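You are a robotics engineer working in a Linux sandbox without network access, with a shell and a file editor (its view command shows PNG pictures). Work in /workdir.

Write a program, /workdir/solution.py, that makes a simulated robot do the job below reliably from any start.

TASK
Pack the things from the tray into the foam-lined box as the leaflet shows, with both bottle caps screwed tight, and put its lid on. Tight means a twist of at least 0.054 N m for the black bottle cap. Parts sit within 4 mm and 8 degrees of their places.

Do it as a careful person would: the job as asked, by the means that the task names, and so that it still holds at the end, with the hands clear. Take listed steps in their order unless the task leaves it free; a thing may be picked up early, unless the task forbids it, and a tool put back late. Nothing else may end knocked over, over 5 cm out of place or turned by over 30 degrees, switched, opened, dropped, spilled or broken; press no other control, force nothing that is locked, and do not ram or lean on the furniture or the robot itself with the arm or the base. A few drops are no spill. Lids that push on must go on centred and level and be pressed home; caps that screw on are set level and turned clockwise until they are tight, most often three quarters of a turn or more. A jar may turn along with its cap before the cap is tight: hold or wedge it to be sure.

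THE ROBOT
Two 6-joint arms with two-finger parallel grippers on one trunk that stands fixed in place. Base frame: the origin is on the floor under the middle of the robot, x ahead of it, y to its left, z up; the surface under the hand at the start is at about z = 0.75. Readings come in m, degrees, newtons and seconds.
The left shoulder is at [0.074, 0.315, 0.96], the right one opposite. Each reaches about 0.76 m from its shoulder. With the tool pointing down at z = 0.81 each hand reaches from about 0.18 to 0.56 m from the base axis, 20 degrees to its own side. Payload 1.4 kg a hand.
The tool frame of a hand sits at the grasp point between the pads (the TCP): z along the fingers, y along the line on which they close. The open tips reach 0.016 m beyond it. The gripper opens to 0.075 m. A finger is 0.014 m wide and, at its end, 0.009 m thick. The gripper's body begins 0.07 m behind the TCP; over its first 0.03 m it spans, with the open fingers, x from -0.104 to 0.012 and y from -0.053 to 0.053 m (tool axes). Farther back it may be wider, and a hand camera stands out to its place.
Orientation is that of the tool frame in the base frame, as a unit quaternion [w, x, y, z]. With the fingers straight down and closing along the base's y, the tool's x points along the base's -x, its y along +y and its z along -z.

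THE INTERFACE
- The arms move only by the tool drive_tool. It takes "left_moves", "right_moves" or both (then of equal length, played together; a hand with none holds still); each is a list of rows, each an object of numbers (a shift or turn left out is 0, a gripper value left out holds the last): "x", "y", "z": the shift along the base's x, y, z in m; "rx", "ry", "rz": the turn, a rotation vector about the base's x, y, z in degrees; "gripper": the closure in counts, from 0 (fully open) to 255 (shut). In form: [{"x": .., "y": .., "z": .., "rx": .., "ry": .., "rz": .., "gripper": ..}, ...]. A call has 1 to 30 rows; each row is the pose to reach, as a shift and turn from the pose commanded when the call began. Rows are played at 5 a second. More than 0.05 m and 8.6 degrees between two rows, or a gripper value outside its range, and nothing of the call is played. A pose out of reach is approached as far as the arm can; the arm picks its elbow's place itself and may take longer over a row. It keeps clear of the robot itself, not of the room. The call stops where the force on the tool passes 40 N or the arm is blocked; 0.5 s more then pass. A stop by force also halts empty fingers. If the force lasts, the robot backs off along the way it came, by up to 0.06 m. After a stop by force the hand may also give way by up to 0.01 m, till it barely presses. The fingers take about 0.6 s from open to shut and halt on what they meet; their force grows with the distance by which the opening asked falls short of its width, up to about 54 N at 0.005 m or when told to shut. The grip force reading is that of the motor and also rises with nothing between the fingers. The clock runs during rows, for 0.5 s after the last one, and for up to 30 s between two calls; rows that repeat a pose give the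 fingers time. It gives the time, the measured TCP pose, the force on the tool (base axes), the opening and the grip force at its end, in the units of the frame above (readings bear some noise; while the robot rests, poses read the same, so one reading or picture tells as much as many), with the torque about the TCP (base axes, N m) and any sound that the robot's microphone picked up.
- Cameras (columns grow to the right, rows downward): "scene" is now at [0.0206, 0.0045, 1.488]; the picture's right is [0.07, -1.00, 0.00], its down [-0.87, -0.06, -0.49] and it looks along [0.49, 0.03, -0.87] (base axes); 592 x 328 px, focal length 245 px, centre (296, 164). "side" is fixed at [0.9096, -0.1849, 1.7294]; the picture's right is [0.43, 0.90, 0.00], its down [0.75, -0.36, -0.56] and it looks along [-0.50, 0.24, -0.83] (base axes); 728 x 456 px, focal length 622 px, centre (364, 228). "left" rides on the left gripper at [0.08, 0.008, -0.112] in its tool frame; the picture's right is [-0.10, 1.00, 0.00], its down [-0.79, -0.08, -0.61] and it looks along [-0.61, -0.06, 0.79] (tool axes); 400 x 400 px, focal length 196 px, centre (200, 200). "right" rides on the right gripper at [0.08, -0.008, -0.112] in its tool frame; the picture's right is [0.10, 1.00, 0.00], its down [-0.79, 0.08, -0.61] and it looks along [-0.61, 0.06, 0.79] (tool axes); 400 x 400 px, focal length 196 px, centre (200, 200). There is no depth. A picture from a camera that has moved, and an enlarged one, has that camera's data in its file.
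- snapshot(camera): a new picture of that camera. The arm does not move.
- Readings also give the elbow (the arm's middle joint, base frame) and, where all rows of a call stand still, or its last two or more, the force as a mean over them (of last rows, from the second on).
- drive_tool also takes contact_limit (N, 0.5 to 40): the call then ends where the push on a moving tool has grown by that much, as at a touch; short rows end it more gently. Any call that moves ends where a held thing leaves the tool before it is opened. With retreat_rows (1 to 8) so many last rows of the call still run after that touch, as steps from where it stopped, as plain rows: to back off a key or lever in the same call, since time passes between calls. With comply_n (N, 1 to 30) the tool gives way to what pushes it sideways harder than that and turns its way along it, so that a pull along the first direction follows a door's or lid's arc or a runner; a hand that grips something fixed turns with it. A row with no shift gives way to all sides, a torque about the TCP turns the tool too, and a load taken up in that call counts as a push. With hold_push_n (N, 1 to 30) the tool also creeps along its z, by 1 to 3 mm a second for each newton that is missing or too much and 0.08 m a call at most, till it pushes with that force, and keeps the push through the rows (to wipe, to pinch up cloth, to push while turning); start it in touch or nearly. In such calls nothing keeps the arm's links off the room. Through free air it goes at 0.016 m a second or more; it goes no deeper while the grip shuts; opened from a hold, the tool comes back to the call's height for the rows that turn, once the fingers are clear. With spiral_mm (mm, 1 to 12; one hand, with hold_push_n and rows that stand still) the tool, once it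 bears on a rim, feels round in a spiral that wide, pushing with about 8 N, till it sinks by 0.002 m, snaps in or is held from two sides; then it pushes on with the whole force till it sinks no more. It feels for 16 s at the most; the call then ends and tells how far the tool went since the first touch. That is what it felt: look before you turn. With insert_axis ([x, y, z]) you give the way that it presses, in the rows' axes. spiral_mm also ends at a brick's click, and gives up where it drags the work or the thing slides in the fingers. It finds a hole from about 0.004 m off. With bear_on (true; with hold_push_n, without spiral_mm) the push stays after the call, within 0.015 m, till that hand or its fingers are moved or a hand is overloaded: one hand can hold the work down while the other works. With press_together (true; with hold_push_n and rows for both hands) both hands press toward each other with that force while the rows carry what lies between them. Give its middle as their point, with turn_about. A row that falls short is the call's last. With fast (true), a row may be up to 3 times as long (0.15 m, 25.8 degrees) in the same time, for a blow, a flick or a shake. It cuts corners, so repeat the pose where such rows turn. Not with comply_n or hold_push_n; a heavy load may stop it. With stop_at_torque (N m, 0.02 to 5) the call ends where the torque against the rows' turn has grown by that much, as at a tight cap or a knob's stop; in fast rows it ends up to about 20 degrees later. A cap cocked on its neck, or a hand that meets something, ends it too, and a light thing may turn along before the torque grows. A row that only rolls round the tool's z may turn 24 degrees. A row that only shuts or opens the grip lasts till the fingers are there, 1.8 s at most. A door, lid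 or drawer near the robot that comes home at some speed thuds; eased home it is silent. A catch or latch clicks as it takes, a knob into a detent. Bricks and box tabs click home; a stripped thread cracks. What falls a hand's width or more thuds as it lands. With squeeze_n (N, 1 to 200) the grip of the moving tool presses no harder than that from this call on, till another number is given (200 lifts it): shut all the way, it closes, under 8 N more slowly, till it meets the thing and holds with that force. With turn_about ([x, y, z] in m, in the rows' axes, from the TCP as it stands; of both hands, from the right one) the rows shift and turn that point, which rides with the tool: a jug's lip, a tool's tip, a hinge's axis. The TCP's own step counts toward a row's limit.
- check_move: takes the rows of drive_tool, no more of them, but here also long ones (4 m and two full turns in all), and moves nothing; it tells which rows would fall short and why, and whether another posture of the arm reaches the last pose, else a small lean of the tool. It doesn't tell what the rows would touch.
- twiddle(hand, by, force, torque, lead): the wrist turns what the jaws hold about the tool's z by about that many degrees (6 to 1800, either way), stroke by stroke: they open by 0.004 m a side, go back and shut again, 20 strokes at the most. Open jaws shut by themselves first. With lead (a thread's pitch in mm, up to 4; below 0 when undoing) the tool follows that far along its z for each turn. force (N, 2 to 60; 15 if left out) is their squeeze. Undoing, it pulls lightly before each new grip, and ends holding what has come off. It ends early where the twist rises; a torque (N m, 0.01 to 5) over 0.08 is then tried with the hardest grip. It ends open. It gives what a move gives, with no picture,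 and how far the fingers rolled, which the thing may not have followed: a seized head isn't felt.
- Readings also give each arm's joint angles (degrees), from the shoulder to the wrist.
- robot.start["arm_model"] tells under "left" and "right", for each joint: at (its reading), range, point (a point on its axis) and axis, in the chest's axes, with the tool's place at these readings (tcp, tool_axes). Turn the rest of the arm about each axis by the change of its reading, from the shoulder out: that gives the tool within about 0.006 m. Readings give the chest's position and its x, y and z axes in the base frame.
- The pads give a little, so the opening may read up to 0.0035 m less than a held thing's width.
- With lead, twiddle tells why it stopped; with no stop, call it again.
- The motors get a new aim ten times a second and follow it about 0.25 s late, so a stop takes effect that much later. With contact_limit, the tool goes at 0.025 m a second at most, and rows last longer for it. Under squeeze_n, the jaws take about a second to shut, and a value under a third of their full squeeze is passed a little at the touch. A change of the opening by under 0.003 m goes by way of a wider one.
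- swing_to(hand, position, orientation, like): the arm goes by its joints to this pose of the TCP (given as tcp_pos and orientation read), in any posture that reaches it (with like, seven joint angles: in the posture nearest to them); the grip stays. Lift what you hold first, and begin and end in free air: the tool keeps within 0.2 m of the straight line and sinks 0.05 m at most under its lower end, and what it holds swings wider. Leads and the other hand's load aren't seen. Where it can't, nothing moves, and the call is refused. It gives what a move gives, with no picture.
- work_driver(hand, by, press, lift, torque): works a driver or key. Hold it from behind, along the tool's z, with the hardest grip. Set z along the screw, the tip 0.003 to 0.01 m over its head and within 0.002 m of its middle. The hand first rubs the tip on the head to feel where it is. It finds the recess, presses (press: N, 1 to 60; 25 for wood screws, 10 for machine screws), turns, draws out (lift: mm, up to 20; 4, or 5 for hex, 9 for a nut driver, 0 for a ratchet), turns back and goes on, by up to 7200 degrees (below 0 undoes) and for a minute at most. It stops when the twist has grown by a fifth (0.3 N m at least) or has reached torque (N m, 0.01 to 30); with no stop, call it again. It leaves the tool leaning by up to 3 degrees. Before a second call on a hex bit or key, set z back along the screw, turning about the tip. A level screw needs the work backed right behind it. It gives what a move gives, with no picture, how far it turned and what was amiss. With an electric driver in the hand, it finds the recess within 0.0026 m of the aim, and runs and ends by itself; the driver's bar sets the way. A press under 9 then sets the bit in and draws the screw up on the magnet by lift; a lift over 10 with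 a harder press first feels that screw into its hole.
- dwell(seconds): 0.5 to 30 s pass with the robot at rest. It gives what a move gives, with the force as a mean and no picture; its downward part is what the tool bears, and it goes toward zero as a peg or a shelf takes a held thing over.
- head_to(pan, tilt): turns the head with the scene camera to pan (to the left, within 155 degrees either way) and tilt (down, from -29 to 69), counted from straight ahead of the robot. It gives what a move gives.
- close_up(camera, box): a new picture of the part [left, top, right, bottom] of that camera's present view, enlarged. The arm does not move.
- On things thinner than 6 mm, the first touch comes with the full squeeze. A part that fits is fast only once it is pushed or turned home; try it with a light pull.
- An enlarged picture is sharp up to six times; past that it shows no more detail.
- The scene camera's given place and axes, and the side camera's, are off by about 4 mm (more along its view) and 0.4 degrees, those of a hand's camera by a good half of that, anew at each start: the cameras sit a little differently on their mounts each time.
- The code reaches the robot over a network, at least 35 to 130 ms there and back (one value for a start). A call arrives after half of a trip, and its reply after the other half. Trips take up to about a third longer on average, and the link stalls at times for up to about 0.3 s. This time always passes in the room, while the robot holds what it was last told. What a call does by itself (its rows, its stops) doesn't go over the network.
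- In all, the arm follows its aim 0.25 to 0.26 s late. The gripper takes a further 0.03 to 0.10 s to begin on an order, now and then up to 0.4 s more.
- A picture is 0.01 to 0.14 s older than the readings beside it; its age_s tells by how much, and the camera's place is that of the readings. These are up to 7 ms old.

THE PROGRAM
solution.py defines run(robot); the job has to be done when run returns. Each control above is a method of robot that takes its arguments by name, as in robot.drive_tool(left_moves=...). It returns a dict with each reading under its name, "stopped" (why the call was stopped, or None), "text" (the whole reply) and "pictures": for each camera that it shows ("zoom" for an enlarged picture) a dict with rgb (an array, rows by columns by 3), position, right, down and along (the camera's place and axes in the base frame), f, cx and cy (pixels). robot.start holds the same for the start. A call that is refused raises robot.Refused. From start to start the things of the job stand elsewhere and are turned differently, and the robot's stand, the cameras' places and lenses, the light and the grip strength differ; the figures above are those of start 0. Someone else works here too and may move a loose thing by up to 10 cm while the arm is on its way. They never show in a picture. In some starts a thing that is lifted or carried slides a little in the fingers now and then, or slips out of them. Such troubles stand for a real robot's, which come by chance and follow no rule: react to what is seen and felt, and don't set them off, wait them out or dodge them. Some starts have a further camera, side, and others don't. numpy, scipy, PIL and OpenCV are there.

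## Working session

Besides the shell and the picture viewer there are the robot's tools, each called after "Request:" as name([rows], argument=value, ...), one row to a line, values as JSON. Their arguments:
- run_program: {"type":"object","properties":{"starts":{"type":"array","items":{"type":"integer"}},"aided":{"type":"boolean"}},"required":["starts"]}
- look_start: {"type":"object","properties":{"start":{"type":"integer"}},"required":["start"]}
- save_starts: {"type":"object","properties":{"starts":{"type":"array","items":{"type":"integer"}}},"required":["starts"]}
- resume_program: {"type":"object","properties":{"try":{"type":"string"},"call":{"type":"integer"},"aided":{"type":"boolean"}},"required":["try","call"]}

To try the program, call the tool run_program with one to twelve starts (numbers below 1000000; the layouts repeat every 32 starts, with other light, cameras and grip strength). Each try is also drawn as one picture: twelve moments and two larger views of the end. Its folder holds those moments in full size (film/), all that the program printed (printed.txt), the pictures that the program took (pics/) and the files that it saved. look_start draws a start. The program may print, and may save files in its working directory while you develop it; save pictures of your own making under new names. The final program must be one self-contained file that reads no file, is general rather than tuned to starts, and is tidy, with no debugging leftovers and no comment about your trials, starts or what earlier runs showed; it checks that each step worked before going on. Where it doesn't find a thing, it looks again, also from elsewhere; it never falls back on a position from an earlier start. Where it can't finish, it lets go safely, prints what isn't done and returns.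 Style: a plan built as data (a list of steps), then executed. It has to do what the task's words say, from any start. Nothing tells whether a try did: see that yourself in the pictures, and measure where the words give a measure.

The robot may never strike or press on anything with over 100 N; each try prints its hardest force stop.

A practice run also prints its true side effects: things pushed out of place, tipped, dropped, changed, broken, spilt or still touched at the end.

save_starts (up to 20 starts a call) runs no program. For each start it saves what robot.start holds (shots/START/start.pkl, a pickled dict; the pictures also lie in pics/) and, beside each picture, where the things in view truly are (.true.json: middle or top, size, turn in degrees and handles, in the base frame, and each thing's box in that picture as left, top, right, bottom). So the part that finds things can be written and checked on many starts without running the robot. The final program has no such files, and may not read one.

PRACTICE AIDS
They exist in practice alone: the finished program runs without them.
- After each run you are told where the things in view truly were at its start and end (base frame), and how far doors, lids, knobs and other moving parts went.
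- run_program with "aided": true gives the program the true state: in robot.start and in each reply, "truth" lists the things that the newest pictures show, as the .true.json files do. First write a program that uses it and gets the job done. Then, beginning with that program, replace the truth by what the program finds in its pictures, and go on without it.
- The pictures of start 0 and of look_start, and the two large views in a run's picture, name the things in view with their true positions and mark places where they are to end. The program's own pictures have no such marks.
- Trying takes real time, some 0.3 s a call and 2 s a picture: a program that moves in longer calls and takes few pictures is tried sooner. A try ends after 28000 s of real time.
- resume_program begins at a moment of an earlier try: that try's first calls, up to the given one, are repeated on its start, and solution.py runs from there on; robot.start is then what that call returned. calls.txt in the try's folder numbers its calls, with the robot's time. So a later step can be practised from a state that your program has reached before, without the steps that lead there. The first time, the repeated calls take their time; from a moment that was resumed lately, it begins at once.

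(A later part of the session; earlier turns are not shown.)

```bash
cd /workdir; cat src/10_geo.py src/20_shape.py src/30_cat.py
```

```text
"""Packs the travel kit as its leaflet shows and closes the box.

The cameras find the box, the tray, the lid and every part by fitting shape models to
edges in the pictures. Each arm is first calibrated against the box. A planner picks
grasps, and resting places where a part has to change hands or be stood up.
Lengths are in metres and angles in radians, unless a name or a comment says otherwise.
"""
import itertools
from collections import Counter
from dataclasses import dataclass
from functools import cache, partial

import cv2
import numpy as np
from scipy.ndimage import maximum_filter
from scipy.spatial import ConvexHull
from scipy.spatial.transform import Rotation

MM = 1e-3
DEG = np.pi / 180
X, Y, Z = 0, 1, 2
TABLE_Z = 0.75


class Trouble(Exception):
    """A step did not work."""


# ---------------------------------------------------------------- poses (4 x 4 matrices)

def turn(axis, angle):
    """Turn about one axis; an array of angles gives an array of poses."""
    angle = np.asarray(angle, float)
    pose = np.zeros(angle.shape + (4, 4))
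    i, j = (axis + 1) % 3, (axis + 2) % 3
    pose[..., axis, axis] = pose[..., 3, 3] = 1
    pose[..., i, i] = pose[..., j, j] = np.cos(angle)
    pose[..., j, i] = np.sin(angle)
    pose[..., i, j] = -np.sin(angle)
    return pose


def shift(x=0.0, y=0.0, z=0.0):
    """Translation; arrays give an array of poses."""
    point = np.stack(np.broadcast_arrays(x, y, z), -1)
    pose = np.tile(np.eye(4), point.shape[:-1] + (1, 1))
    pose[..., :3, 3] = point
    return pose


def to_pose(step):
    """Pose from a rotation vector and a translation."""
    pose = shift(*step[3:])
    pose[:3, :3] = Rotation.from_rotvec(step[:3]).as_matrix()
    return pose


def to_step(pose):
    """Rotation vector and translation of a pose."""
    return np.concatenate([Rotation.from_matrix(pose[..., :3, :3]).as_rotvec(), pose[..., :3, 3]], -1)


def inverse(pose):
    return np.linalg.inv(pose)


def apply(pose, points):
    return np.atleast_2d(points) @ np.swapaxes(pose[..., :3, :3], -1, -2) + pose[..., None, :3, 3]


def standing(x, y, z, yaw):
    return shift(x, y, z) @ turn(Z, yaw)


def yaw_of(pose):
    return np.arctan2(pose[..., 1, 0], pose[..., 0, 0])


def gap(a, b):
    """Distance and angle between two poses."""
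    step = to_step(inverse(a) @ b)
    return np.linalg.norm(step[3:]), np.linalg.norm(step[:3])


def blend(a, b, part):
    """The pose that lies the given part of the way from a to b."""
    return a @ to_pose(to_step(inverse(a) @ b) * part)


def unit(vectors):
    vectors = np.asarray(vectors, float)
    return vectors / np.maximum(np.linalg.norm(vectors, axis=-1, keepdims=True), 1e-12)


def spread(turns_deg, shifts_mm):
    """How unsure a pose is: a matrix whose columns are steps of one standard deviation, in its own axes."""
    return np.diag(np.r_[np.broadcast_to(turns_deg, 3) * DEG, np.broadcast_to(shifts_mm, 3) * MM] + 1e-7)


def lever(pose):
    """Takes small steps from the axes of a pose into the axes in which that pose is given."""
    axes = pose[:3, :3]
    return np.block([[axes, np.zeros((3, 3))], [np.cross(pose[:3, 3], axes.T).T, axes]])


# ---------------------------------------------------------------- kinematics

SHOULDER = {'left': shift(0.06, 0.3, 0.96), 'right': shift(0.06, -0.3, 0.96)}
POINT_DOWN = turn(Y, np.pi)
JOINT_AXES = (Z, Y, Y, Y, X, Z)
LINKS = (shift(0.02), shift(z=0.264), shift(0.245, 0, 0.06), shift(z=-0.074), shift(),
         shift(-0.044, 0, -0.1663) @ POINT_DOWN)
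JOINT_LOW = np.array([-148, -88, -88, -178, -88, -118]) * DEG
JOINT_HIGH = np.array([148, 118, 85, -2, 88, 118]) * DEG


def link_frames(joints):
    """The frame behind each joint and, last, the tool; all in the shoulder's frame."""
    frames, pose = [], np.eye(4)
    for i, (axis, link) in enumerate(zip(JOINT_AXES, LINKS)):
        frames.append(pose @ turn(axis, joints[..., i]))
        pose = frames[-1] @ link
    return frames + [pose]


def forward(joints):
    return link_frames(joints)[-1]


def backward(tool):
    """Joint angles for tool poses in the shoulder's frame; NaN where out of reach."""
    hand = tool @ inverse(LINKS[5])
    wrist = hand[..., :3, 3]
    swing = np.arctan2(wrist[..., 1], wrist[..., 0])
    m = turn(Z, -swing) @ hand
    pitch = np.arctan2(m[..., 0, 2], m[..., 2, 2])
    out = np.hypot(wrist[..., 0], wrist[..., 1]) - 0.02 + 0.074 * np.sin(pitch)
    up = wrist[..., 2] + 0.074 * np.cos(pitch)
    upper, fore = 0.264, np.hypot(0.245, 0.06)
    cosine = (out ** 2 + up ** 2 - upper ** 2 - fore ** 2) / (2 * upper * fore)
    bend = np.where(abs(cosine) <= 1, np.arccos(np.clip(cosine, -1, 1)), np.nan)
    lift = np.arctan2(out, up) - np.arctan2(fore * np.sin(bend), upper + fore * np.cos(bend))
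    elbow = bend - np.arctan2(0.245, 0.06)
    return np.stack([swing, lift, elbow, pitch - lift - elbow, -np.arcsin(np.clip(m[..., 1, 2], -1, 1)),
                     np.arctan2(m[..., 1, 0], m[..., 1, 1])], -1)


def weight_torques(joints):
    """Torque of the arm's own weight about each joint."""
    frames = link_frames(joints)
    at = [frame[..., :3, 3] for frame in frames]
    hand = (frames[6] @ [-0.04, 0, -0.09, 1])[..., :3]
    masses = [(1.3, (at[1] + at[2]) / 2), (1.0, (at[2] + at[3]) / 2), (0.4, (at[3] + at[4]) / 2), (0.35, at[4]),
              (0.6, hand)]
    torques = []
    for i, axis in enumerate(JOINT_AXES):
        lever = sum(mass * (place - at[i]) for mass, place in masses[max(i - 1, 0):])
        torques.append((np.cross(lever, [0, 0, -9.81]) * frames[i][..., :3, axis]).sum(-1))
    return np.stack(torques, -1)


# ---------------------------------------------------------------- shapes (given in mm)

class Solid:
    """A convex body: the hull of some corners, grown by a rounding radius."""

    def __init__(self, corners, radius=0.0):
        self.corners = np.asarray(corners, float) * MM
        self.radius = radius * MM
        self.hull = ConvexHull(self.corners)
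        self.planes = np.unique(self.hull.equations.round(6), axis=0)
        self.middle = (self.corners.min(0) + self.corners.max(0)) / 2
        self.half = np.ptp(self.corners, axis=0) / 2 + self.radius
        self.reach = np.linalg.norm(self.corners - self.middle, axis=1).max() + self.radius

    def edges(self):
        """Each edge as its two ends, the normals of its two faces and the radius."""
        faces, normals = self.hull.simplices, self.hull.equations[:, :3]
        for i, neighbours in enumerate(self.hull.neighbors):
            for j in neighbours[neighbours > i]:
                if normals[i] @ normals[j] < 0.9999:
                    a, b = self.corners[np.intersect1d(faces[i], faces[j])]
                    yield a, b, normals[i], normals[j], self.radius

    def hides(self, points, eye, margin):
        """Which of the sight lines from the points to the eye pass through the body."""
        sight = eye - points
        depth = points @ self.planes[:, :3].T + self.planes[:, 3] - margin - self.radius * (1 if margin > 0 else 0.55)
        rate = sight @ self.planes[:, :3].T
        crossing = -depth / np.where(abs(rate) < 1e-12, 1e-12, rate)
        enter = np.where(rate <= -1e-12, crossing, 0).max(1)
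        leave = np.where(rate > -1e-12, crossing, 1).min(1)
        return np.maximum(enter, 0) < np.minimum(leave, 1)


def block(width, depth, bottom, top, x=0.0, y=0.0, radius=0.0):
    return Solid([(x + i * (width / 2 - radius), y + j * (depth / 2 - radius), z)
                  for i in (-1, 1) for j in (-1, 1) for z in (bottom + radius, top - radius)], radius)


def oblong(width, depth, z, x=0.0, y=0.0):
    return [(x + i * width / 2, y + j * depth / 2, z) for i, j in ((-1, -1), (1, -1), (1, 1), (-1, 1))]


def ring(diameter, z, x=0.0, y=0.0, sides=24):
    return [(x + diameter / 2 * np.cos(a), y + diameter / 2 * np.sin(a), z)
            for a in (np.arange(sides) + 0.5) * 2 * np.pi / sides]


def drum(diameter, bottom, top, radius=0.0):
    return Solid(ring(diameter - 2 * radius, bottom + radius) + ring(diameter - 2 * radius, top - radius), radius)


def outline(corners):
    """The edges of a closed line drawn on a flat face, anticlockwise as seen from outside."""
    corners = np.asarray(corners, float) * MM
    normal = unit(np.cross(corners[1] - corners[0], corners[2] - corners[1]))
    return [(a, b, normal, normal, 0.0) for a, b in zip(corners, np.roll(corners, -1, 0))]


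def labels(width, bottom, top, depth):
    """The outlines of a label on the front face and of one on the back face."""
    return [edge for side in (-1, 1)
            for edge in outline([(-side * x, side * depth / 2, z)
                                 for x, z, _ in oblong(width, top - bottom, 0, y=(top + bottom) / 2)])]


class Shape:
    """The solids of a thing, with points along its marks and, if bare, along the solids' own edges."""

    def __init__(self, solids, marks=(), spacing=2.0, bare=True):
        self.solids = solids
        rows = []
        for a, b, first, second, radius in [*marks, *(edge for solid in solids if bare for edge in solid.edges())]:
            length = np.linalg.norm(b - a)
            count = max(1, int(length / (spacing * MM)))
            for part in (np.arange(count) + 0.5) / count:
                rows.append(np.r_[a + part * (b - a), (b - a) / length, first, second, radius])
        rows = np.array(rows)
        self.points, self.along, self.first, self.second, self.radius = np.split(rows, [3, 6, 9, 12], 1)
        self.low = np.min([solid.corners.min(0) - solid.radius for solid in solids], 0)
        self.high = np.max([solid.corners.max(0) + solid.radius for solid in solids], 0)
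        self.middle = (self.low + self.high) / 2
        self.size = self.high - self.low
        self.corners = np.array(list(itertools.product(*zip(self.low, self.high))))

    def contour(self, eye):
        """The edge points that face an eye (in the shape's frame), and which of them are on the outline."""
        sight = unit(eye - self.points)
        first, second = (self.first * sight).sum(1), (self.second * sight).sum(1)
        rim = (first > 0) != (second > 0)
        bend = (self.first * self.second).sum(1)
        crease = (np.minimum(first, second) > 0.12) & ((bend < 0.7) | (bend > 0.9999))
        outward = self.first + self.second
        across = unit(np.cross(self.along, sight))
        across *= np.sign((across * outward).sum(1))[:, None]
        points = self.points + self.radius * np.where(rim[:, None], across, unit(outward))
        return points, np.flatnonzero(rim | crease), rim


# ---------------------------------------------------------------- the kit

FOAM_TOP, POCKET_FLOOR, BOX_TOP, TRAY_FLOOR, LID_TOP = 30, 10, 90, 4, 28
POCKETS = {  # middle and size in the box's frame; round ones have no depth
    'left battery': (-77, 61, 105, 25), 'soap': (0, 61, 36, 22), 'right battery': (77, 61, 105, 25),
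    'adaptor': (-98, 5, 62, 32), 'heater': (-33, 5, 52, 29), 'charger': (15.5, 5, 29, 29),
    'white reel': (58, 5, 40, 20), 'red reel': (107, 5, 40, 20),
    'plasters': (-105, -55, 42, 20), 'white tube': (-58, -55, 24, 0), 'brown bottle': (-18, -55, 26, 26),
    'teal bottle': (18, -55, 26, 26), 'green tube': (56, -55, 24, 0), 'cotton buds': (90, -55, 20, 28),
    'thread': (119, -55, 22, 22)}


@dataclass(frozen=True)
class Place:
    """Where a part goes in the box's frame, with the heights of its foot as it enters and once it is in."""
    kind: str
    x: float
    y: float
    mouth: float
    floor: float


PLACES = {name: Place(name.removeprefix('left ').removeprefix('right '), *np.array([x, y, FOAM_TOP, POCKET_FLOOR]) * MM)
          for name, (x, y, *_) in POCKETS.items()}
PLACES |= {f'{colour} cap': Place('cap', *np.array([*POCKETS[f'{colour} bottle'][:2], 73, 66]) * MM)
           for colour in ('teal', 'brown')}
PLACES['lid'] = Place('lid', 0, 0, BOX_TOP * MM, 65 * MM)


@cache
def box_shape(filled=(), spacing=4.0):
    edges = outline(oblong(276, 196, BOX_TOP)) + outline(oblong(270, 190, BOX_TOP))
    for name, (x, y, width, depth) in POCKETS.items():
        edges += outline(oblong(18, 8, FOAM_TOP + 0.3, x, y + (depth or width) / 2 + 7))
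        if name not in filled:
            edges += outline(oblong(width, depth, FOAM_TOP, x, y) if depth else ring(width, FOAM_TOP, x, y, 16))
    walls = [block(276, 3, 0, BOX_TOP, y=y) for y in (-96.5, 96.5)]
    walls += [block(3, 196, 0, BOX_TOP, x=x) for x in (-136.5, 136.5)]
    return Shape(walls + [block(270, 190, 0, FOAM_TOP)], edges, spacing, bare=False)


def rounded(width, depth, z, radius):
    return [(x + radius * np.cos(a), y + radius * np.sin(a), z)
            for k, (x, y, _) in enumerate(oblong(width - 2 * radius, depth - 2 * radius, z))
            for a in np.linspace(k - 2, k - 1, 4) * np.pi / 2]


TRAY = Shape([Solid(rounded(337, 297, 0, 14) + rounded(340, 300, 10, 14))], spacing=6)
TRAY_SOLIDS = [block(340, 300, 0, TRAY_FLOOR), *(block(340, 4, 0, 11, y=y) for y in (-148, 148)),
               *(block(4, 300, 0, 11, x=x) for x in (-168, 168))]
LID = Shape([block(285, 205, 0, LID_TOP), block(44, 14, 24, 46, radius=3)], outline(oblong(72, 26, 29)), 4)
BOX = Shape([block(276, 196, 0, BOX_TOP)])


def bottle():
    return Shape([block(24, 24, 0, 52, radius=3.8), drum(12.9, 51, 63, 0.7)],
                 outline(ring(8.8, 63)) + labels(16.2, 25.3, 45.6, 24))


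def plug(width, depth, height, radius, marks=()):
    prongs = [block(1.4, 6.3, height - 1, height + 16, x=x) for x in (-6.4, 6.4)]
    return Shape([block(width, depth, 0, height, radius=radius)] + prongs, marks)


def reel():
    flanges = [block(38, 18, z, z + 5, radius=1.6) for z in (0, 49)]
    plugs = [block(13.6, 8, 52, 60, x=x, radius=1) for x in (-9, 9)]
    return Shape(flanges + [block(35, 15, 0, 54, radius=3)] + plugs)


def tube():
    shoulder, crimp = np.array(ring(21.7, 17)), np.array(ring(20, 76)) * [1.5, 0.065, 1]
    cap, levels = drum(21.7, 0, 17), [shoulder + share * (crimp - shoulder) for share in (0, 0.4, 0.7, 1)]
    return Shape([cap, *(Solid(np.vstack(pair)) for pair in zip(levels, levels[1:]))],
                 [*cap.edges(), *Solid(np.vstack([shoulder, crimp])).edges()], bare=False)


def carton(width, depth, height):
    return Shape([block(width, depth, 0, height)])


SLITS = [edge for k in range(4) for edge in labels(28.4, 22.1 + 6.3 * k, 24.2 + 6.3 * k, 27)]
SHAPES = {
    'teal bottle': bottle(), 'brown bottle': bottle(), 'cap': Shape([drum(20.2, 0, 13), drum(20.8, 12.2, 18.2)]),
    'soap': carton(34, 20, 56), 'battery': Shape([block(103, 23, 0, 66, radius=2.3)], labels(66.4, 24.5, 61.2, 23)),
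    'charger': plug(27, 27, 40, 2.6), 'heater': plug(50, 27, 56, 7, SLITS), 'adaptor': plug(60, 30, 46, 2.7),
    'red reel': reel(), 'white reel': reel(), 'green tube': tube(), 'white tube': tube(),
    'thread': carton(20, 20, 46), 'cotton buds': carton(18, 26, 72), 'plasters': carton(40, 18, 50), 'lid': LID}


WIDEST = 0.075


@cache
def hand_solids(opening_mm, travel_mm=0):
    """The fingers and the body of a hand, in the tool's frame, with the room that each finger sweeps as it closes."""
    steps = [(16.3, 4.7, -7, 9), (4.7, -10.5, -31.5, 11), (-10.5, -33, -50, 18.5), (-33, -48, -79, 23)]
    fingers = [block(8 - back, thick + travel_mm, upper, lower, (8 + back) / 2, side * (opening_mm + thick - travel_mm) / 2)
               for lower, upper, back, thick in steps for side in (-1, 1)]
    roots = block(116, opening_mm + 48, -70, -48, x=-46)
    return fingers + [roots, block(116, 108, -105, -68, x=-46), block(70, 70, -200, -105, x=-44),
                      block(100, 40, -138, -108, x=50)]
```

```bash
cd /workdir; cat src/40_see.py src/45_room.py src/50_arm.py
```

```text
# ---------------------------------------------------------------- pictures and model fitting

def camera_pose(picture):
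    pose = shift(*picture['position'])
    pose[:3, :3] = Rotation.from_matrix(np.c_[picture['right'], picture['down'], picture['along']]).as_matrix()
    return pose


class View:
    """A picture with its camera's pose, and what of the robot stands in its way."""

    def __init__(self, picture, pose=None, blockers=()):
        self.rgb = np.asarray(picture['rgb'], np.uint8)
        self.focal = float(picture['f'])
        self.centre = np.array([picture['cx'], picture['cy']], float) - 0.5
        self.pose = camera_pose(picture) if pose is None else pose
        self.blockers = list(blockers)
        self.contrast = 8 * np.log(cv2.GaussianBlur(self.rgb.astype(np.float32), (0, 0), 0.6) + 50)

    def project(self, points):
        local = apply(inverse(self.pose), points)
        return local[..., :2] / np.maximum(local[..., 2:], 1e-3) * self.focal + self.centre

    def sees(self, points, blockers=(), margin=1 * MM):
        """Which points lie in the picture and are not behind a (pose, solids) blocker."""
        pixels = self.project(points)
        seen = (pixels > 3).all(1) & (pixels < np.array(self.rgb.shape[1::-1]) - 4).all(1)
        for pose, solids in [*self.blockers, *blockers]:
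            if seen.any():
                local = apply(inverse(pose), np.vstack([points[seen], self.pose[:3, 3]]))
                seen[seen] = ~hidden(local[:-1], local[-1], solids, margin)
        return seen

    def edge_peaks(self, pixels, normals, reach):
        """Offsets and strengths of the edges that cross short lines through the pixels."""
        offsets = np.arange(-reach - 1, reach + 1.01, 0.5)
        lines = pixels[:, None] + offsets[:, None] * normals[:, None]
        sideways = (normals[:, ::-1] * [1, -1])[:, None] * (1.0 if self.focal < 500 else 2.0)
        profile = sum(sample(self.contrast, lines + k * sideways, cv2.INTER_CUBIC) for k in (-1, 0, 1)) / 3
        slope = np.linalg.norm(profile[:, 2:] - profile[:, :-2], axis=2)
        before, here, after = slope[:, :-2], slope[:, 1:-1], slope[:, 2:]
        place = offsets[2:-2] + 0.25 * (before - after) / np.minimum(before - 2 * here + after, -1e-6)
        peak = (here > before) & (here >= after)
        return np.where(peak, place, 0), np.where(peak, here ** 2 / (here ** 2 + 0.15), 0)


def sample(image, pixels, how=cv2.INTER_LINEAR):
    pixels = np.clip(pixels, -10, 30000).astype(np.float32)
    return cv2.remap(image, pixels[..., 0], pixels[..., 1], how, borderMode=cv2.BORDER_REPLICATE)


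def hidden(points, eye, solids, margin):
    sight = unit(points - eye)
    result = np.zeros(len(points), bool)
    for solid in solids:
        offset = solid.middle - eye
        near = offset @ offset - (sight @ offset) ** 2 < (solid.reach + abs(margin)) ** 2
        if near.any():
            result[near] |= solid.hides(points[near], eye, margin)
    return result


def visible_edges(shape, pose, view, blockers=()):
    """The edge points of a shape that a view shows, with their directions (both in its frame) and worth."""
    eye = (inverse(pose) @ view.pose)[:3, 3]
    points, index, rim = shape.contour(eye)
    index = index[view.sees(apply(pose, points[index]), blockers)]
    index = index[~hidden(points[index], eye, shape.solids, -0.3 * MM)]
    sharp = rim[index] | (shape.radius[index, 0] < 1 * MM)
    return points[index], shape.along[index], np.where(sharp, 1.0, 0.3)


def edge_geometry(points, along, pose, view):
    """Pixels and picture normals of edge points, and how a small step of the pose moves them along those."""
    relative = inverse(view.pose) @ pose
    local, direction = apply(relative, points), along @ relative[:3, :3].T
    flat = local[:, :2] / local[:, 2:]
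    normals = unit(direction[:, :2] - flat * direction[:, 2:])[:, ::-1] * [-1, 1]
    by_shift = view.focal / local[:, 2:] * np.c_[normals, -(normals * flat).sum(1)] @ relative[:3, :3]
    return flat * view.focal + view.centre, normals, np.c_[np.cross(points, by_shift), by_shift]


@dataclass
class Fit:
    pose: np.ndarray
    support: float      # the share of the edge points in view that lie on an edge of the picture
    count: int          # how many edge points were in view
    information: np.ndarray


def pixels_per_metre(shape, pose, view):
    return view.focal / np.linalg.norm(apply(pose, shape.middle)[0] - view.pose[:3, 3])


def refine(shape, start, views, sigma, slack, blockers=(), expected=None, grain=0.1 * MM):
    """Moves a shape onto the nearest edges in the views, sought within some slack at first and a grain at last.

    The pose is held to the expected one (the start, if none is given) by the standard deviations sigma.
    """
    pose, expected = start, start if expected is None else expected
    scales = [pixels_per_metre(shape, start, view) for view in views]
    edges = [visible_edges(shape, pose, view, blockers) for view in views]
    if not any(len(worth) for _, _, worth in edges):
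        return Fit(start, 0.0, 0, np.zeros((6, 6)))
    finest, prior = max(grain, 0.6 / max(scales)), inverse(sigma @ sigma.T)
    for width in [*np.geomspace(max(slack, finest), finest, 2 + int(2.5 * np.log(max(slack / finest, 1)))), finest]:
        rows = [match_edges(*edge, pose, view, max(width * scale, 0.6))
                for edge, view, scale in zip(edges, views, scales) if len(edge[0])]
        slopes, offsets, strengths, worth = (np.concatenate(column) for column in zip(*rows))
        strain, change = to_step(inverse(expected) @ pose), np.zeros(6)
        for _ in range(3):
            weights = worth * strengths / (1 + (offsets - slopes @ change) ** 2) ** 2 / 4
            information = slopes.T * weights @ slopes
            change = np.linalg.solve(information + prior, slopes.T * weights @ offsets - prior @ strain)
        pose = pose @ to_pose(change)
    support = np.average(strengths * np.exp(-(offsets - slopes @ change) ** 2 / 8), weights=worth)
    return Fit(pose, support, len(worth), information)


def match_edges(points, along, worth, pose, view, width):
    """For each edge point the likeliest edge within about width pixels, in units of that width."""
    pixels, normals, slopes = edge_geometry(points, along, pose, view)
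    offsets, strengths = view.edge_peaks(pixels, normals, int(2 * width + 1.5))
    best = np.arange(len(pixels)), (strengths * np.exp(-offsets ** 2 / (2 * (width + 0.5) ** 2))).argmax(1)
    return slopes / width, offsets[best] / width, strengths[best], worth


def fit(shape, expected, views, sigma, blockers=(), grain=0.1 * MM, tries=3):
    """The pose that suits the views best, of those that lie within a few sigma of the expected one."""
    bins, rows = 49, []
    for view in views:
        points, along, worth = visible_edges(shape, expected, view, blockers)
        if len(points):
            pick = slice(None, None, 1 + len(points) * len(views) // 300)
            pixels, normals, slopes = edge_geometry(points[pick], along[pick], expected, view)
            reach = int(np.clip(3 * np.linalg.norm(slopes @ sigma, axis=1).max(), 6, 120))
            offsets, strengths = view.edge_peaks(pixels, normals, reach)
            cell, profiles = 2 * reach / (bins - 1), np.zeros((len(pixels), bins), np.float32)
            cells = np.rint(offsets.clip(-reach, reach) / cell).astype(int) + bins // 2
            np.maximum.at(profiles, (np.arange(len(pixels))[:, None], cells), strengths * worth[pick, None])
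            rows.append((slopes @ sigma / cell, profiles))
    if not rows:
        return Fit(expected, 0.0, 0, np.zeros((6, 6)))
    slopes, profiles = (np.concatenate(column) for column in zip(*rows))
    random = np.random.default_rng(0)
    steps = 1.2 * random.standard_normal((1500, 6))
    for blur, jitter in ((1.6, 0.3), (1.0, 0.15), (0.6, 0.0)):
        bumps = np.max([np.roll(profiles, k, 1) * np.exp(-k * k / (2 * blur ** 2)) for k in range(-3, 4)], 0)
        bumps = bumps - 0.5 * bumps.mean(1, keepdims=True)
        index = np.rint(steps @ slopes.T).astype(int).clip(-(bins // 2), bins // 2) + bins // 2
        score = bumps[np.arange(len(bumps)), index].mean(1) - 0.004 * (steps ** 2).sum(1)
        steps = steps[np.argsort(-score)[:100]]
        steps = np.repeat(steps, 10, 0) + jitter * random.standard_normal((1000, 6)) if jitter else steps
    found = []
    while len(steps) and len(found) < tries:
        slack = np.linalg.norm(np.r_[[np.linalg.norm(shape.size) / 2] * 3, 1, 1, 1] * sigma.T) / 8
        found.append(refine(shape, expected @ to_pose(sigma @ steps[0]), views, sigma, slack, blockers, expected, grain))
        steps = steps[np.sqrt((((steps - steps[0]) @ slopes.T) ** 2).mean(1)) > 1.2]
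    strains = [np.linalg.solve(sigma, to_step(inverse(expected) @ one.pose)) for one in found]
    return found[np.argmax([one.support - 0.004 * strain @ strain for one, strain in zip(found, strains)])]


def edge_maps(image, blur):
    """How clearly each pixel lies on an edge, for eight directions of the edge's normal."""
    dx, dy = cv2.Sobel(image, -1, 1, 0) / 8, cv2.Sobel(image, -1, 0, 1) / 8
    xx, xy, yy = (cv2.transform(product, np.ones((1, 3))) for product in (dx * dx, dx * dy, dy * dy))
    angles = np.arange(8) * np.pi / 8
    slopes = [np.sqrt(abs(c * c * xx + 2 * c * s * xy + s * s * yy)) for c, s in zip(np.cos(angles), np.sin(angles))]
    clear = [np.maximum(slopes[k] - slopes[k - 4], 0) for k in range(8)]
    return np.array([cv2.GaussianBlur((edge / (edge + 0.4)).astype(np.float32), (0, 0), blur) for edge in clear])


def direction_bins(normals):
    return np.round(np.arctan2(normals[:, 1], normals[:, 0]) / np.pi * 8).astype(int) % 8


def correlate(maps, layers, cells, reach):
    """Mean of the maps under a pattern of cells, for each shift of the pattern within reach (in x and y)."""
    (nx, ny), total = reach, 0
    for layer, (x, y) in zip(layers, np.round(cells).astype(int)):
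        total = total + maps[layer][y - ny:y + ny + 1, x - nx:x + nx + 1]
    return total / len(layers)


def peaks(scores, count, apart):
    """Indices of the highest local maxima."""
    tops = np.argwhere(scores >= maximum_filter(scores, apart, mode='nearest'))
    return tops[np.argsort(-scores[tuple(tops.T)], kind='stable')[:count]]


def sweep(shape, view, middle, reach, yaws, cell, count):
    """The likeliest poses of an upright shape within reach of a point, judged by its upper edges."""
    upper = np.maximum(shape.first[:, 2], shape.second[:, 2]) > 0.99
    points, along = shape.points[upper], shape.along[upper]
    heights, layer = np.unique(points[:, 2].round(3), return_inverse=True)
    reach = (np.array(reach) / cell).astype(int)
    half = reach + int(np.linalg.norm(points[:, :2], axis=1).max() / cell) + 2
    xs, ys = np.meshgrid(*(middle[i] + np.arange(-half[i], half[i] + 1) * cell for i in (X, Y)))
    planes = [view.project(np.dstack([xs, ys, np.full_like(xs, middle[Z] + height)])) for height in heights]
    maps = np.concatenate([edge_maps(sample(view.contrast, plane), 1.0) for plane in planes])
    scores = []
    for yaw in yaws:
        normals = apply(turn(Z, yaw + np.pi / 2), along)
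        cells = apply(turn(Z, yaw), points)[:, :2] / cell + half
        scores.append(correlate(maps, layer * 8 + direction_bins(normals), cells, reach))
    return [standing(middle[X] + (i - reach[X]) * cell, middle[Y] + (j - reach[Y]) * cell, middle[Z], yaws[k])
            for k, j, i in peaks(np.array(scores), count, 5)]


def align(shape, pose, view, reach, blockers=()):
    """Fits a shape in a view whose camera may point well off: by reach pixels, and rolled."""
    maps = np.pad(edge_maps(view.contrast, 1.2), ((0, 0), (reach, reach), (reach, reach)))
    guesses = []
    for roll, closer in itertools.product((-7, -3.5, 0, 3.5, 7), (-10, 0, 10)):
        relative = shift(z=closer * MM) @ turn(Z, roll * DEG) @ inverse(view.pose) @ pose
        points, along, _ = visible_edges(shape, view.pose @ relative, view, blockers)
        if len(points) < 20:
            continue
        pixels, normals, _ = edge_geometry(points[::2], along[::2], view.pose @ relative, view)
        scores = correlate(maps, direction_bins(normals), pixels + reach, (reach, reach))
        moved = np.array(np.unravel_index(scores.argmax(), scores.shape))[::-1] - reach
        before, after = (unit(np.r_[(pixels.mean(0) + d - view.centre) / view.focal, 1]) for d in (0, moved))
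        guesses.append((scores.max(), view.pose @ to_pose(np.r_[np.cross(before, after), 0, 0, 0]) @ relative))
    guesses.sort(key=lambda guess: -guess[0])
    fits = [refine(shape, guess, [view], spread(10, 40), 5 * MM, blockers) for _, guess in guesses[:3]]
    return max(fits, key=lambda found: found.support, default=Fit(pose, 0.0, 0, np.zeros((6, 6))))


# ---------------------------------------------------------------- keeping clear of things

@cache
def directions(solid):
    """The distinct directions of a solid's faces and of its edges."""
    def distinct(vectors):
        same = abs(vectors @ vectors.T) > 0.999
        return vectors[~np.tril(same, -1).any(1)]
    return distinct(solid.planes[:, :3]), distinct(unit([b - a for a, b, *_ in solid.edges()]))


def separation(solid, poses, half):
    """The widest gap along any axis between a solid, at each pose, and a block about the origin."""
    faces, edges = (vectors @ np.swapaxes(poses[:, :3, :3], 1, 2) for vectors in directions(solid))
    crossed = np.cross(edges[:, :, None], np.eye(3)).reshape(len(poses), -1, 3)
    axes = unit(np.concatenate([np.broadcast_to(np.eye(3), (len(poses), 3, 3)), faces, crossed + [0, 0, 1e-9]], 1))
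    extent = axes @ np.swapaxes(apply(poses, solid.corners), 1, 2)
    return (np.maximum(extent.min(2), -extent.max(2)) - abs(axes) @ half).max(1) - solid.radius


def clearance(solids, poses, obstacles, enough=0.03):
    """The least distance from solids, at each of the poses, to the bounds of (pose, solids) obstacles."""
    poses = np.asarray(poses).reshape(-1, 4, 4)
    least = np.full(len(poses), enough)
    blocks = [(pose @ shift(*solid.middle), solid.half) for pose, group in obstacles for solid in group]
    if not blocks or not len(poses):
        return least
    into, halves = inverse(np.array([pose for pose, _ in blocks])), np.array([half for _, half in blocks])
    for solid in solids:
        middles = apply(into, apply(poses, solid.middle)[:, 0])
        bounds = np.linalg.norm(np.maximum(abs(middles) - halves[:, None], 0), axis=2) - solid.reach
        for i in np.argsort(bounds.min(1)):
            near = (bounds[i] < least) & (least > 0)
            if near.any():
                least[near] = np.minimum(least[near], separation(solid, into[i] @ poses[near], halves[i]))
    return least


# ---------------------------------------------------------------- the arms

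OFFSET, BASE, MOUNT, SAG = slice(0, 6), slice(6, 12), slice(12, 18), slice(18, 24)
USUAL_ERRORS = np.r_[np.zeros(7), -0.7, np.zeros(10), 0, 0.05, 0.09, 0.35, 1.08, 0] * DEG
ERROR_SIGMA = np.r_[np.array([0.7, 0.7, 1, 4, 3, 4]) * DEG, np.diag(spread(0.4, (15, 6, 6))), np.diag(spread(0.25, 2.5)),
                    np.array([0.01, 0.04, 0.06, 0.25, 0.25, 0.1]) * DEG]
PICTURE_SIGMA = spread(0.08, 0.4)
PLAY = np.array([0.095, 0.045, 0.025, 0.025, 0.025, 0.065]) * DEG   # by which a link trails its motor
FRICTION = np.array([0.11, 0.23, 0.18, 0.16, 0.12, 0.18]) * DEG     # by which a motor trails its aim


class ArmModel:
    """Where the tool and its camera truly are at given joint readings."""

    def __init__(self, side, mount):
        self.shoulder, self.mount = SHOULDER[side], mount
        self.errors = USUAL_ERRORS.copy()
        self.covariance = np.diag(ERROR_SIGMA ** 2)
        self.sightings = []

    def tool(self, joints, errors=None):
        errors = self.errors if errors is None else errors
        true = joints + errors[OFFSET] + errors[SAG] * weight_torques(joints)
        return self.shoulder @ to_pose(errors[BASE]) @ forward(true)

    def camera_in_tool(self, errors=None):
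        return self.mount @ to_pose((self.errors if errors is None else errors)[MOUNT])

    def joints(self, tool):
        """The readings at which the tool is truly at these poses."""
        joints = backward(inverse(self.shoulder @ to_pose(self.errors[BASE])) @ tool) - self.errors[OFFSET]
        return joints - self.errors[SAG] * weight_torques(joints)

    def leeway(self, tool, which=slice(0, 6)):
        """The angle by which the joints stay inside their limits; negative where a pose can't be reached.

        The elbow has to stay bent, both as it is read and as it is without the shift of the base.
        """
        true = backward(inverse(self.shoulder @ to_pose(self.errors[BASE])) @ tool)
        low, high = true - np.maximum(self.errors[OFFSET], 0), true - np.minimum(self.errors[OFFSET], 0)
        limits = np.minimum(low - JOINT_LOW, JOINT_HIGH - high)[..., which].min(-1)
        elbow = np.minimum(low[..., 2], backward(inverse(self.shoulder) @ tool)[..., 2] + 10 * DEG)
        return np.nan_to_num(np.min([limits, (elbow + 60 * DEG) / 2, low[..., 1] + 32 * DEG], 0), nan=-1.0)

    def learn(self, joints, camera, found, landmark):
        """Takes in a fit of a landmark, seen by a camera that was thought to be at the given pose."""
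        seen = inverse(camera) @ found.pose
        shake = lever(inverse(seen)) @ PICTURE_SIGMA
        noise = shake @ shake.T + inverse(found.information + inverse(spread(20, 100) ** 2))
        self.sightings.append((joints, seen, np.linalg.cholesky(inverse(noise)).T, landmark))

    def solve(self):
        """Fits the errors to all sightings and gives each one's misfit, in standard deviations."""
        joints, seen, weights, landmarks = map(np.array, zip(*self.sightings))

        def misfit(errors):
            camera = self.tool(joints, errors) @ self.camera_in_tool(errors)
            return (weights @ to_step(inverse(camera @ seen) @ landmarks)[..., None])[..., 0]

        for step in range(6):
            residual = misfit(self.errors)
            slopes = np.stack([(misfit(self.errors + 1e-6 * e) - residual) / 1e-6 for e in np.eye(24)], -1)
            size = np.sqrt((residual ** 2).mean(1))
            trust = np.repeat(1 / (1 + (size / max(2, 2 * np.median(size))) ** 2) ** 2, 6)
            slopes = slopes.reshape(-1, 24)
            self.covariance = inverse(slopes.T * trust @ slopes + np.diag(ERROR_SIGMA ** -2))
            pull = slopes.T * trust @ residual.ravel() + (self.errors - USUAL_ERRORS) / ERROR_SIGMA ** 2
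            self.errors = self.errors - self.covariance @ pull
        return size


def read_pose(reply, side):
    w, x, y, z = reply[side + '_orientation']
    pose = shift(*reply[side + '_tcp_pos'])
    pose[:3, :3] = Rotation.from_quat([x, y, z, w]).as_matrix()
    return pose


def read_joints(reply, side):
    joints = backward(inverse(SHOULDER[side]) @ read_pose(reply, side))
    if np.isnan(joints).any():
        q, sign = reply[side + '_joint angles'], 1 if side == 'left' else -1
        joints = np.array([-sign * q[0], q[1], q[3] - 90, q[4] - 90, sign * (q[5] - 90), sign * q[6]]) * DEG
    return joints
```

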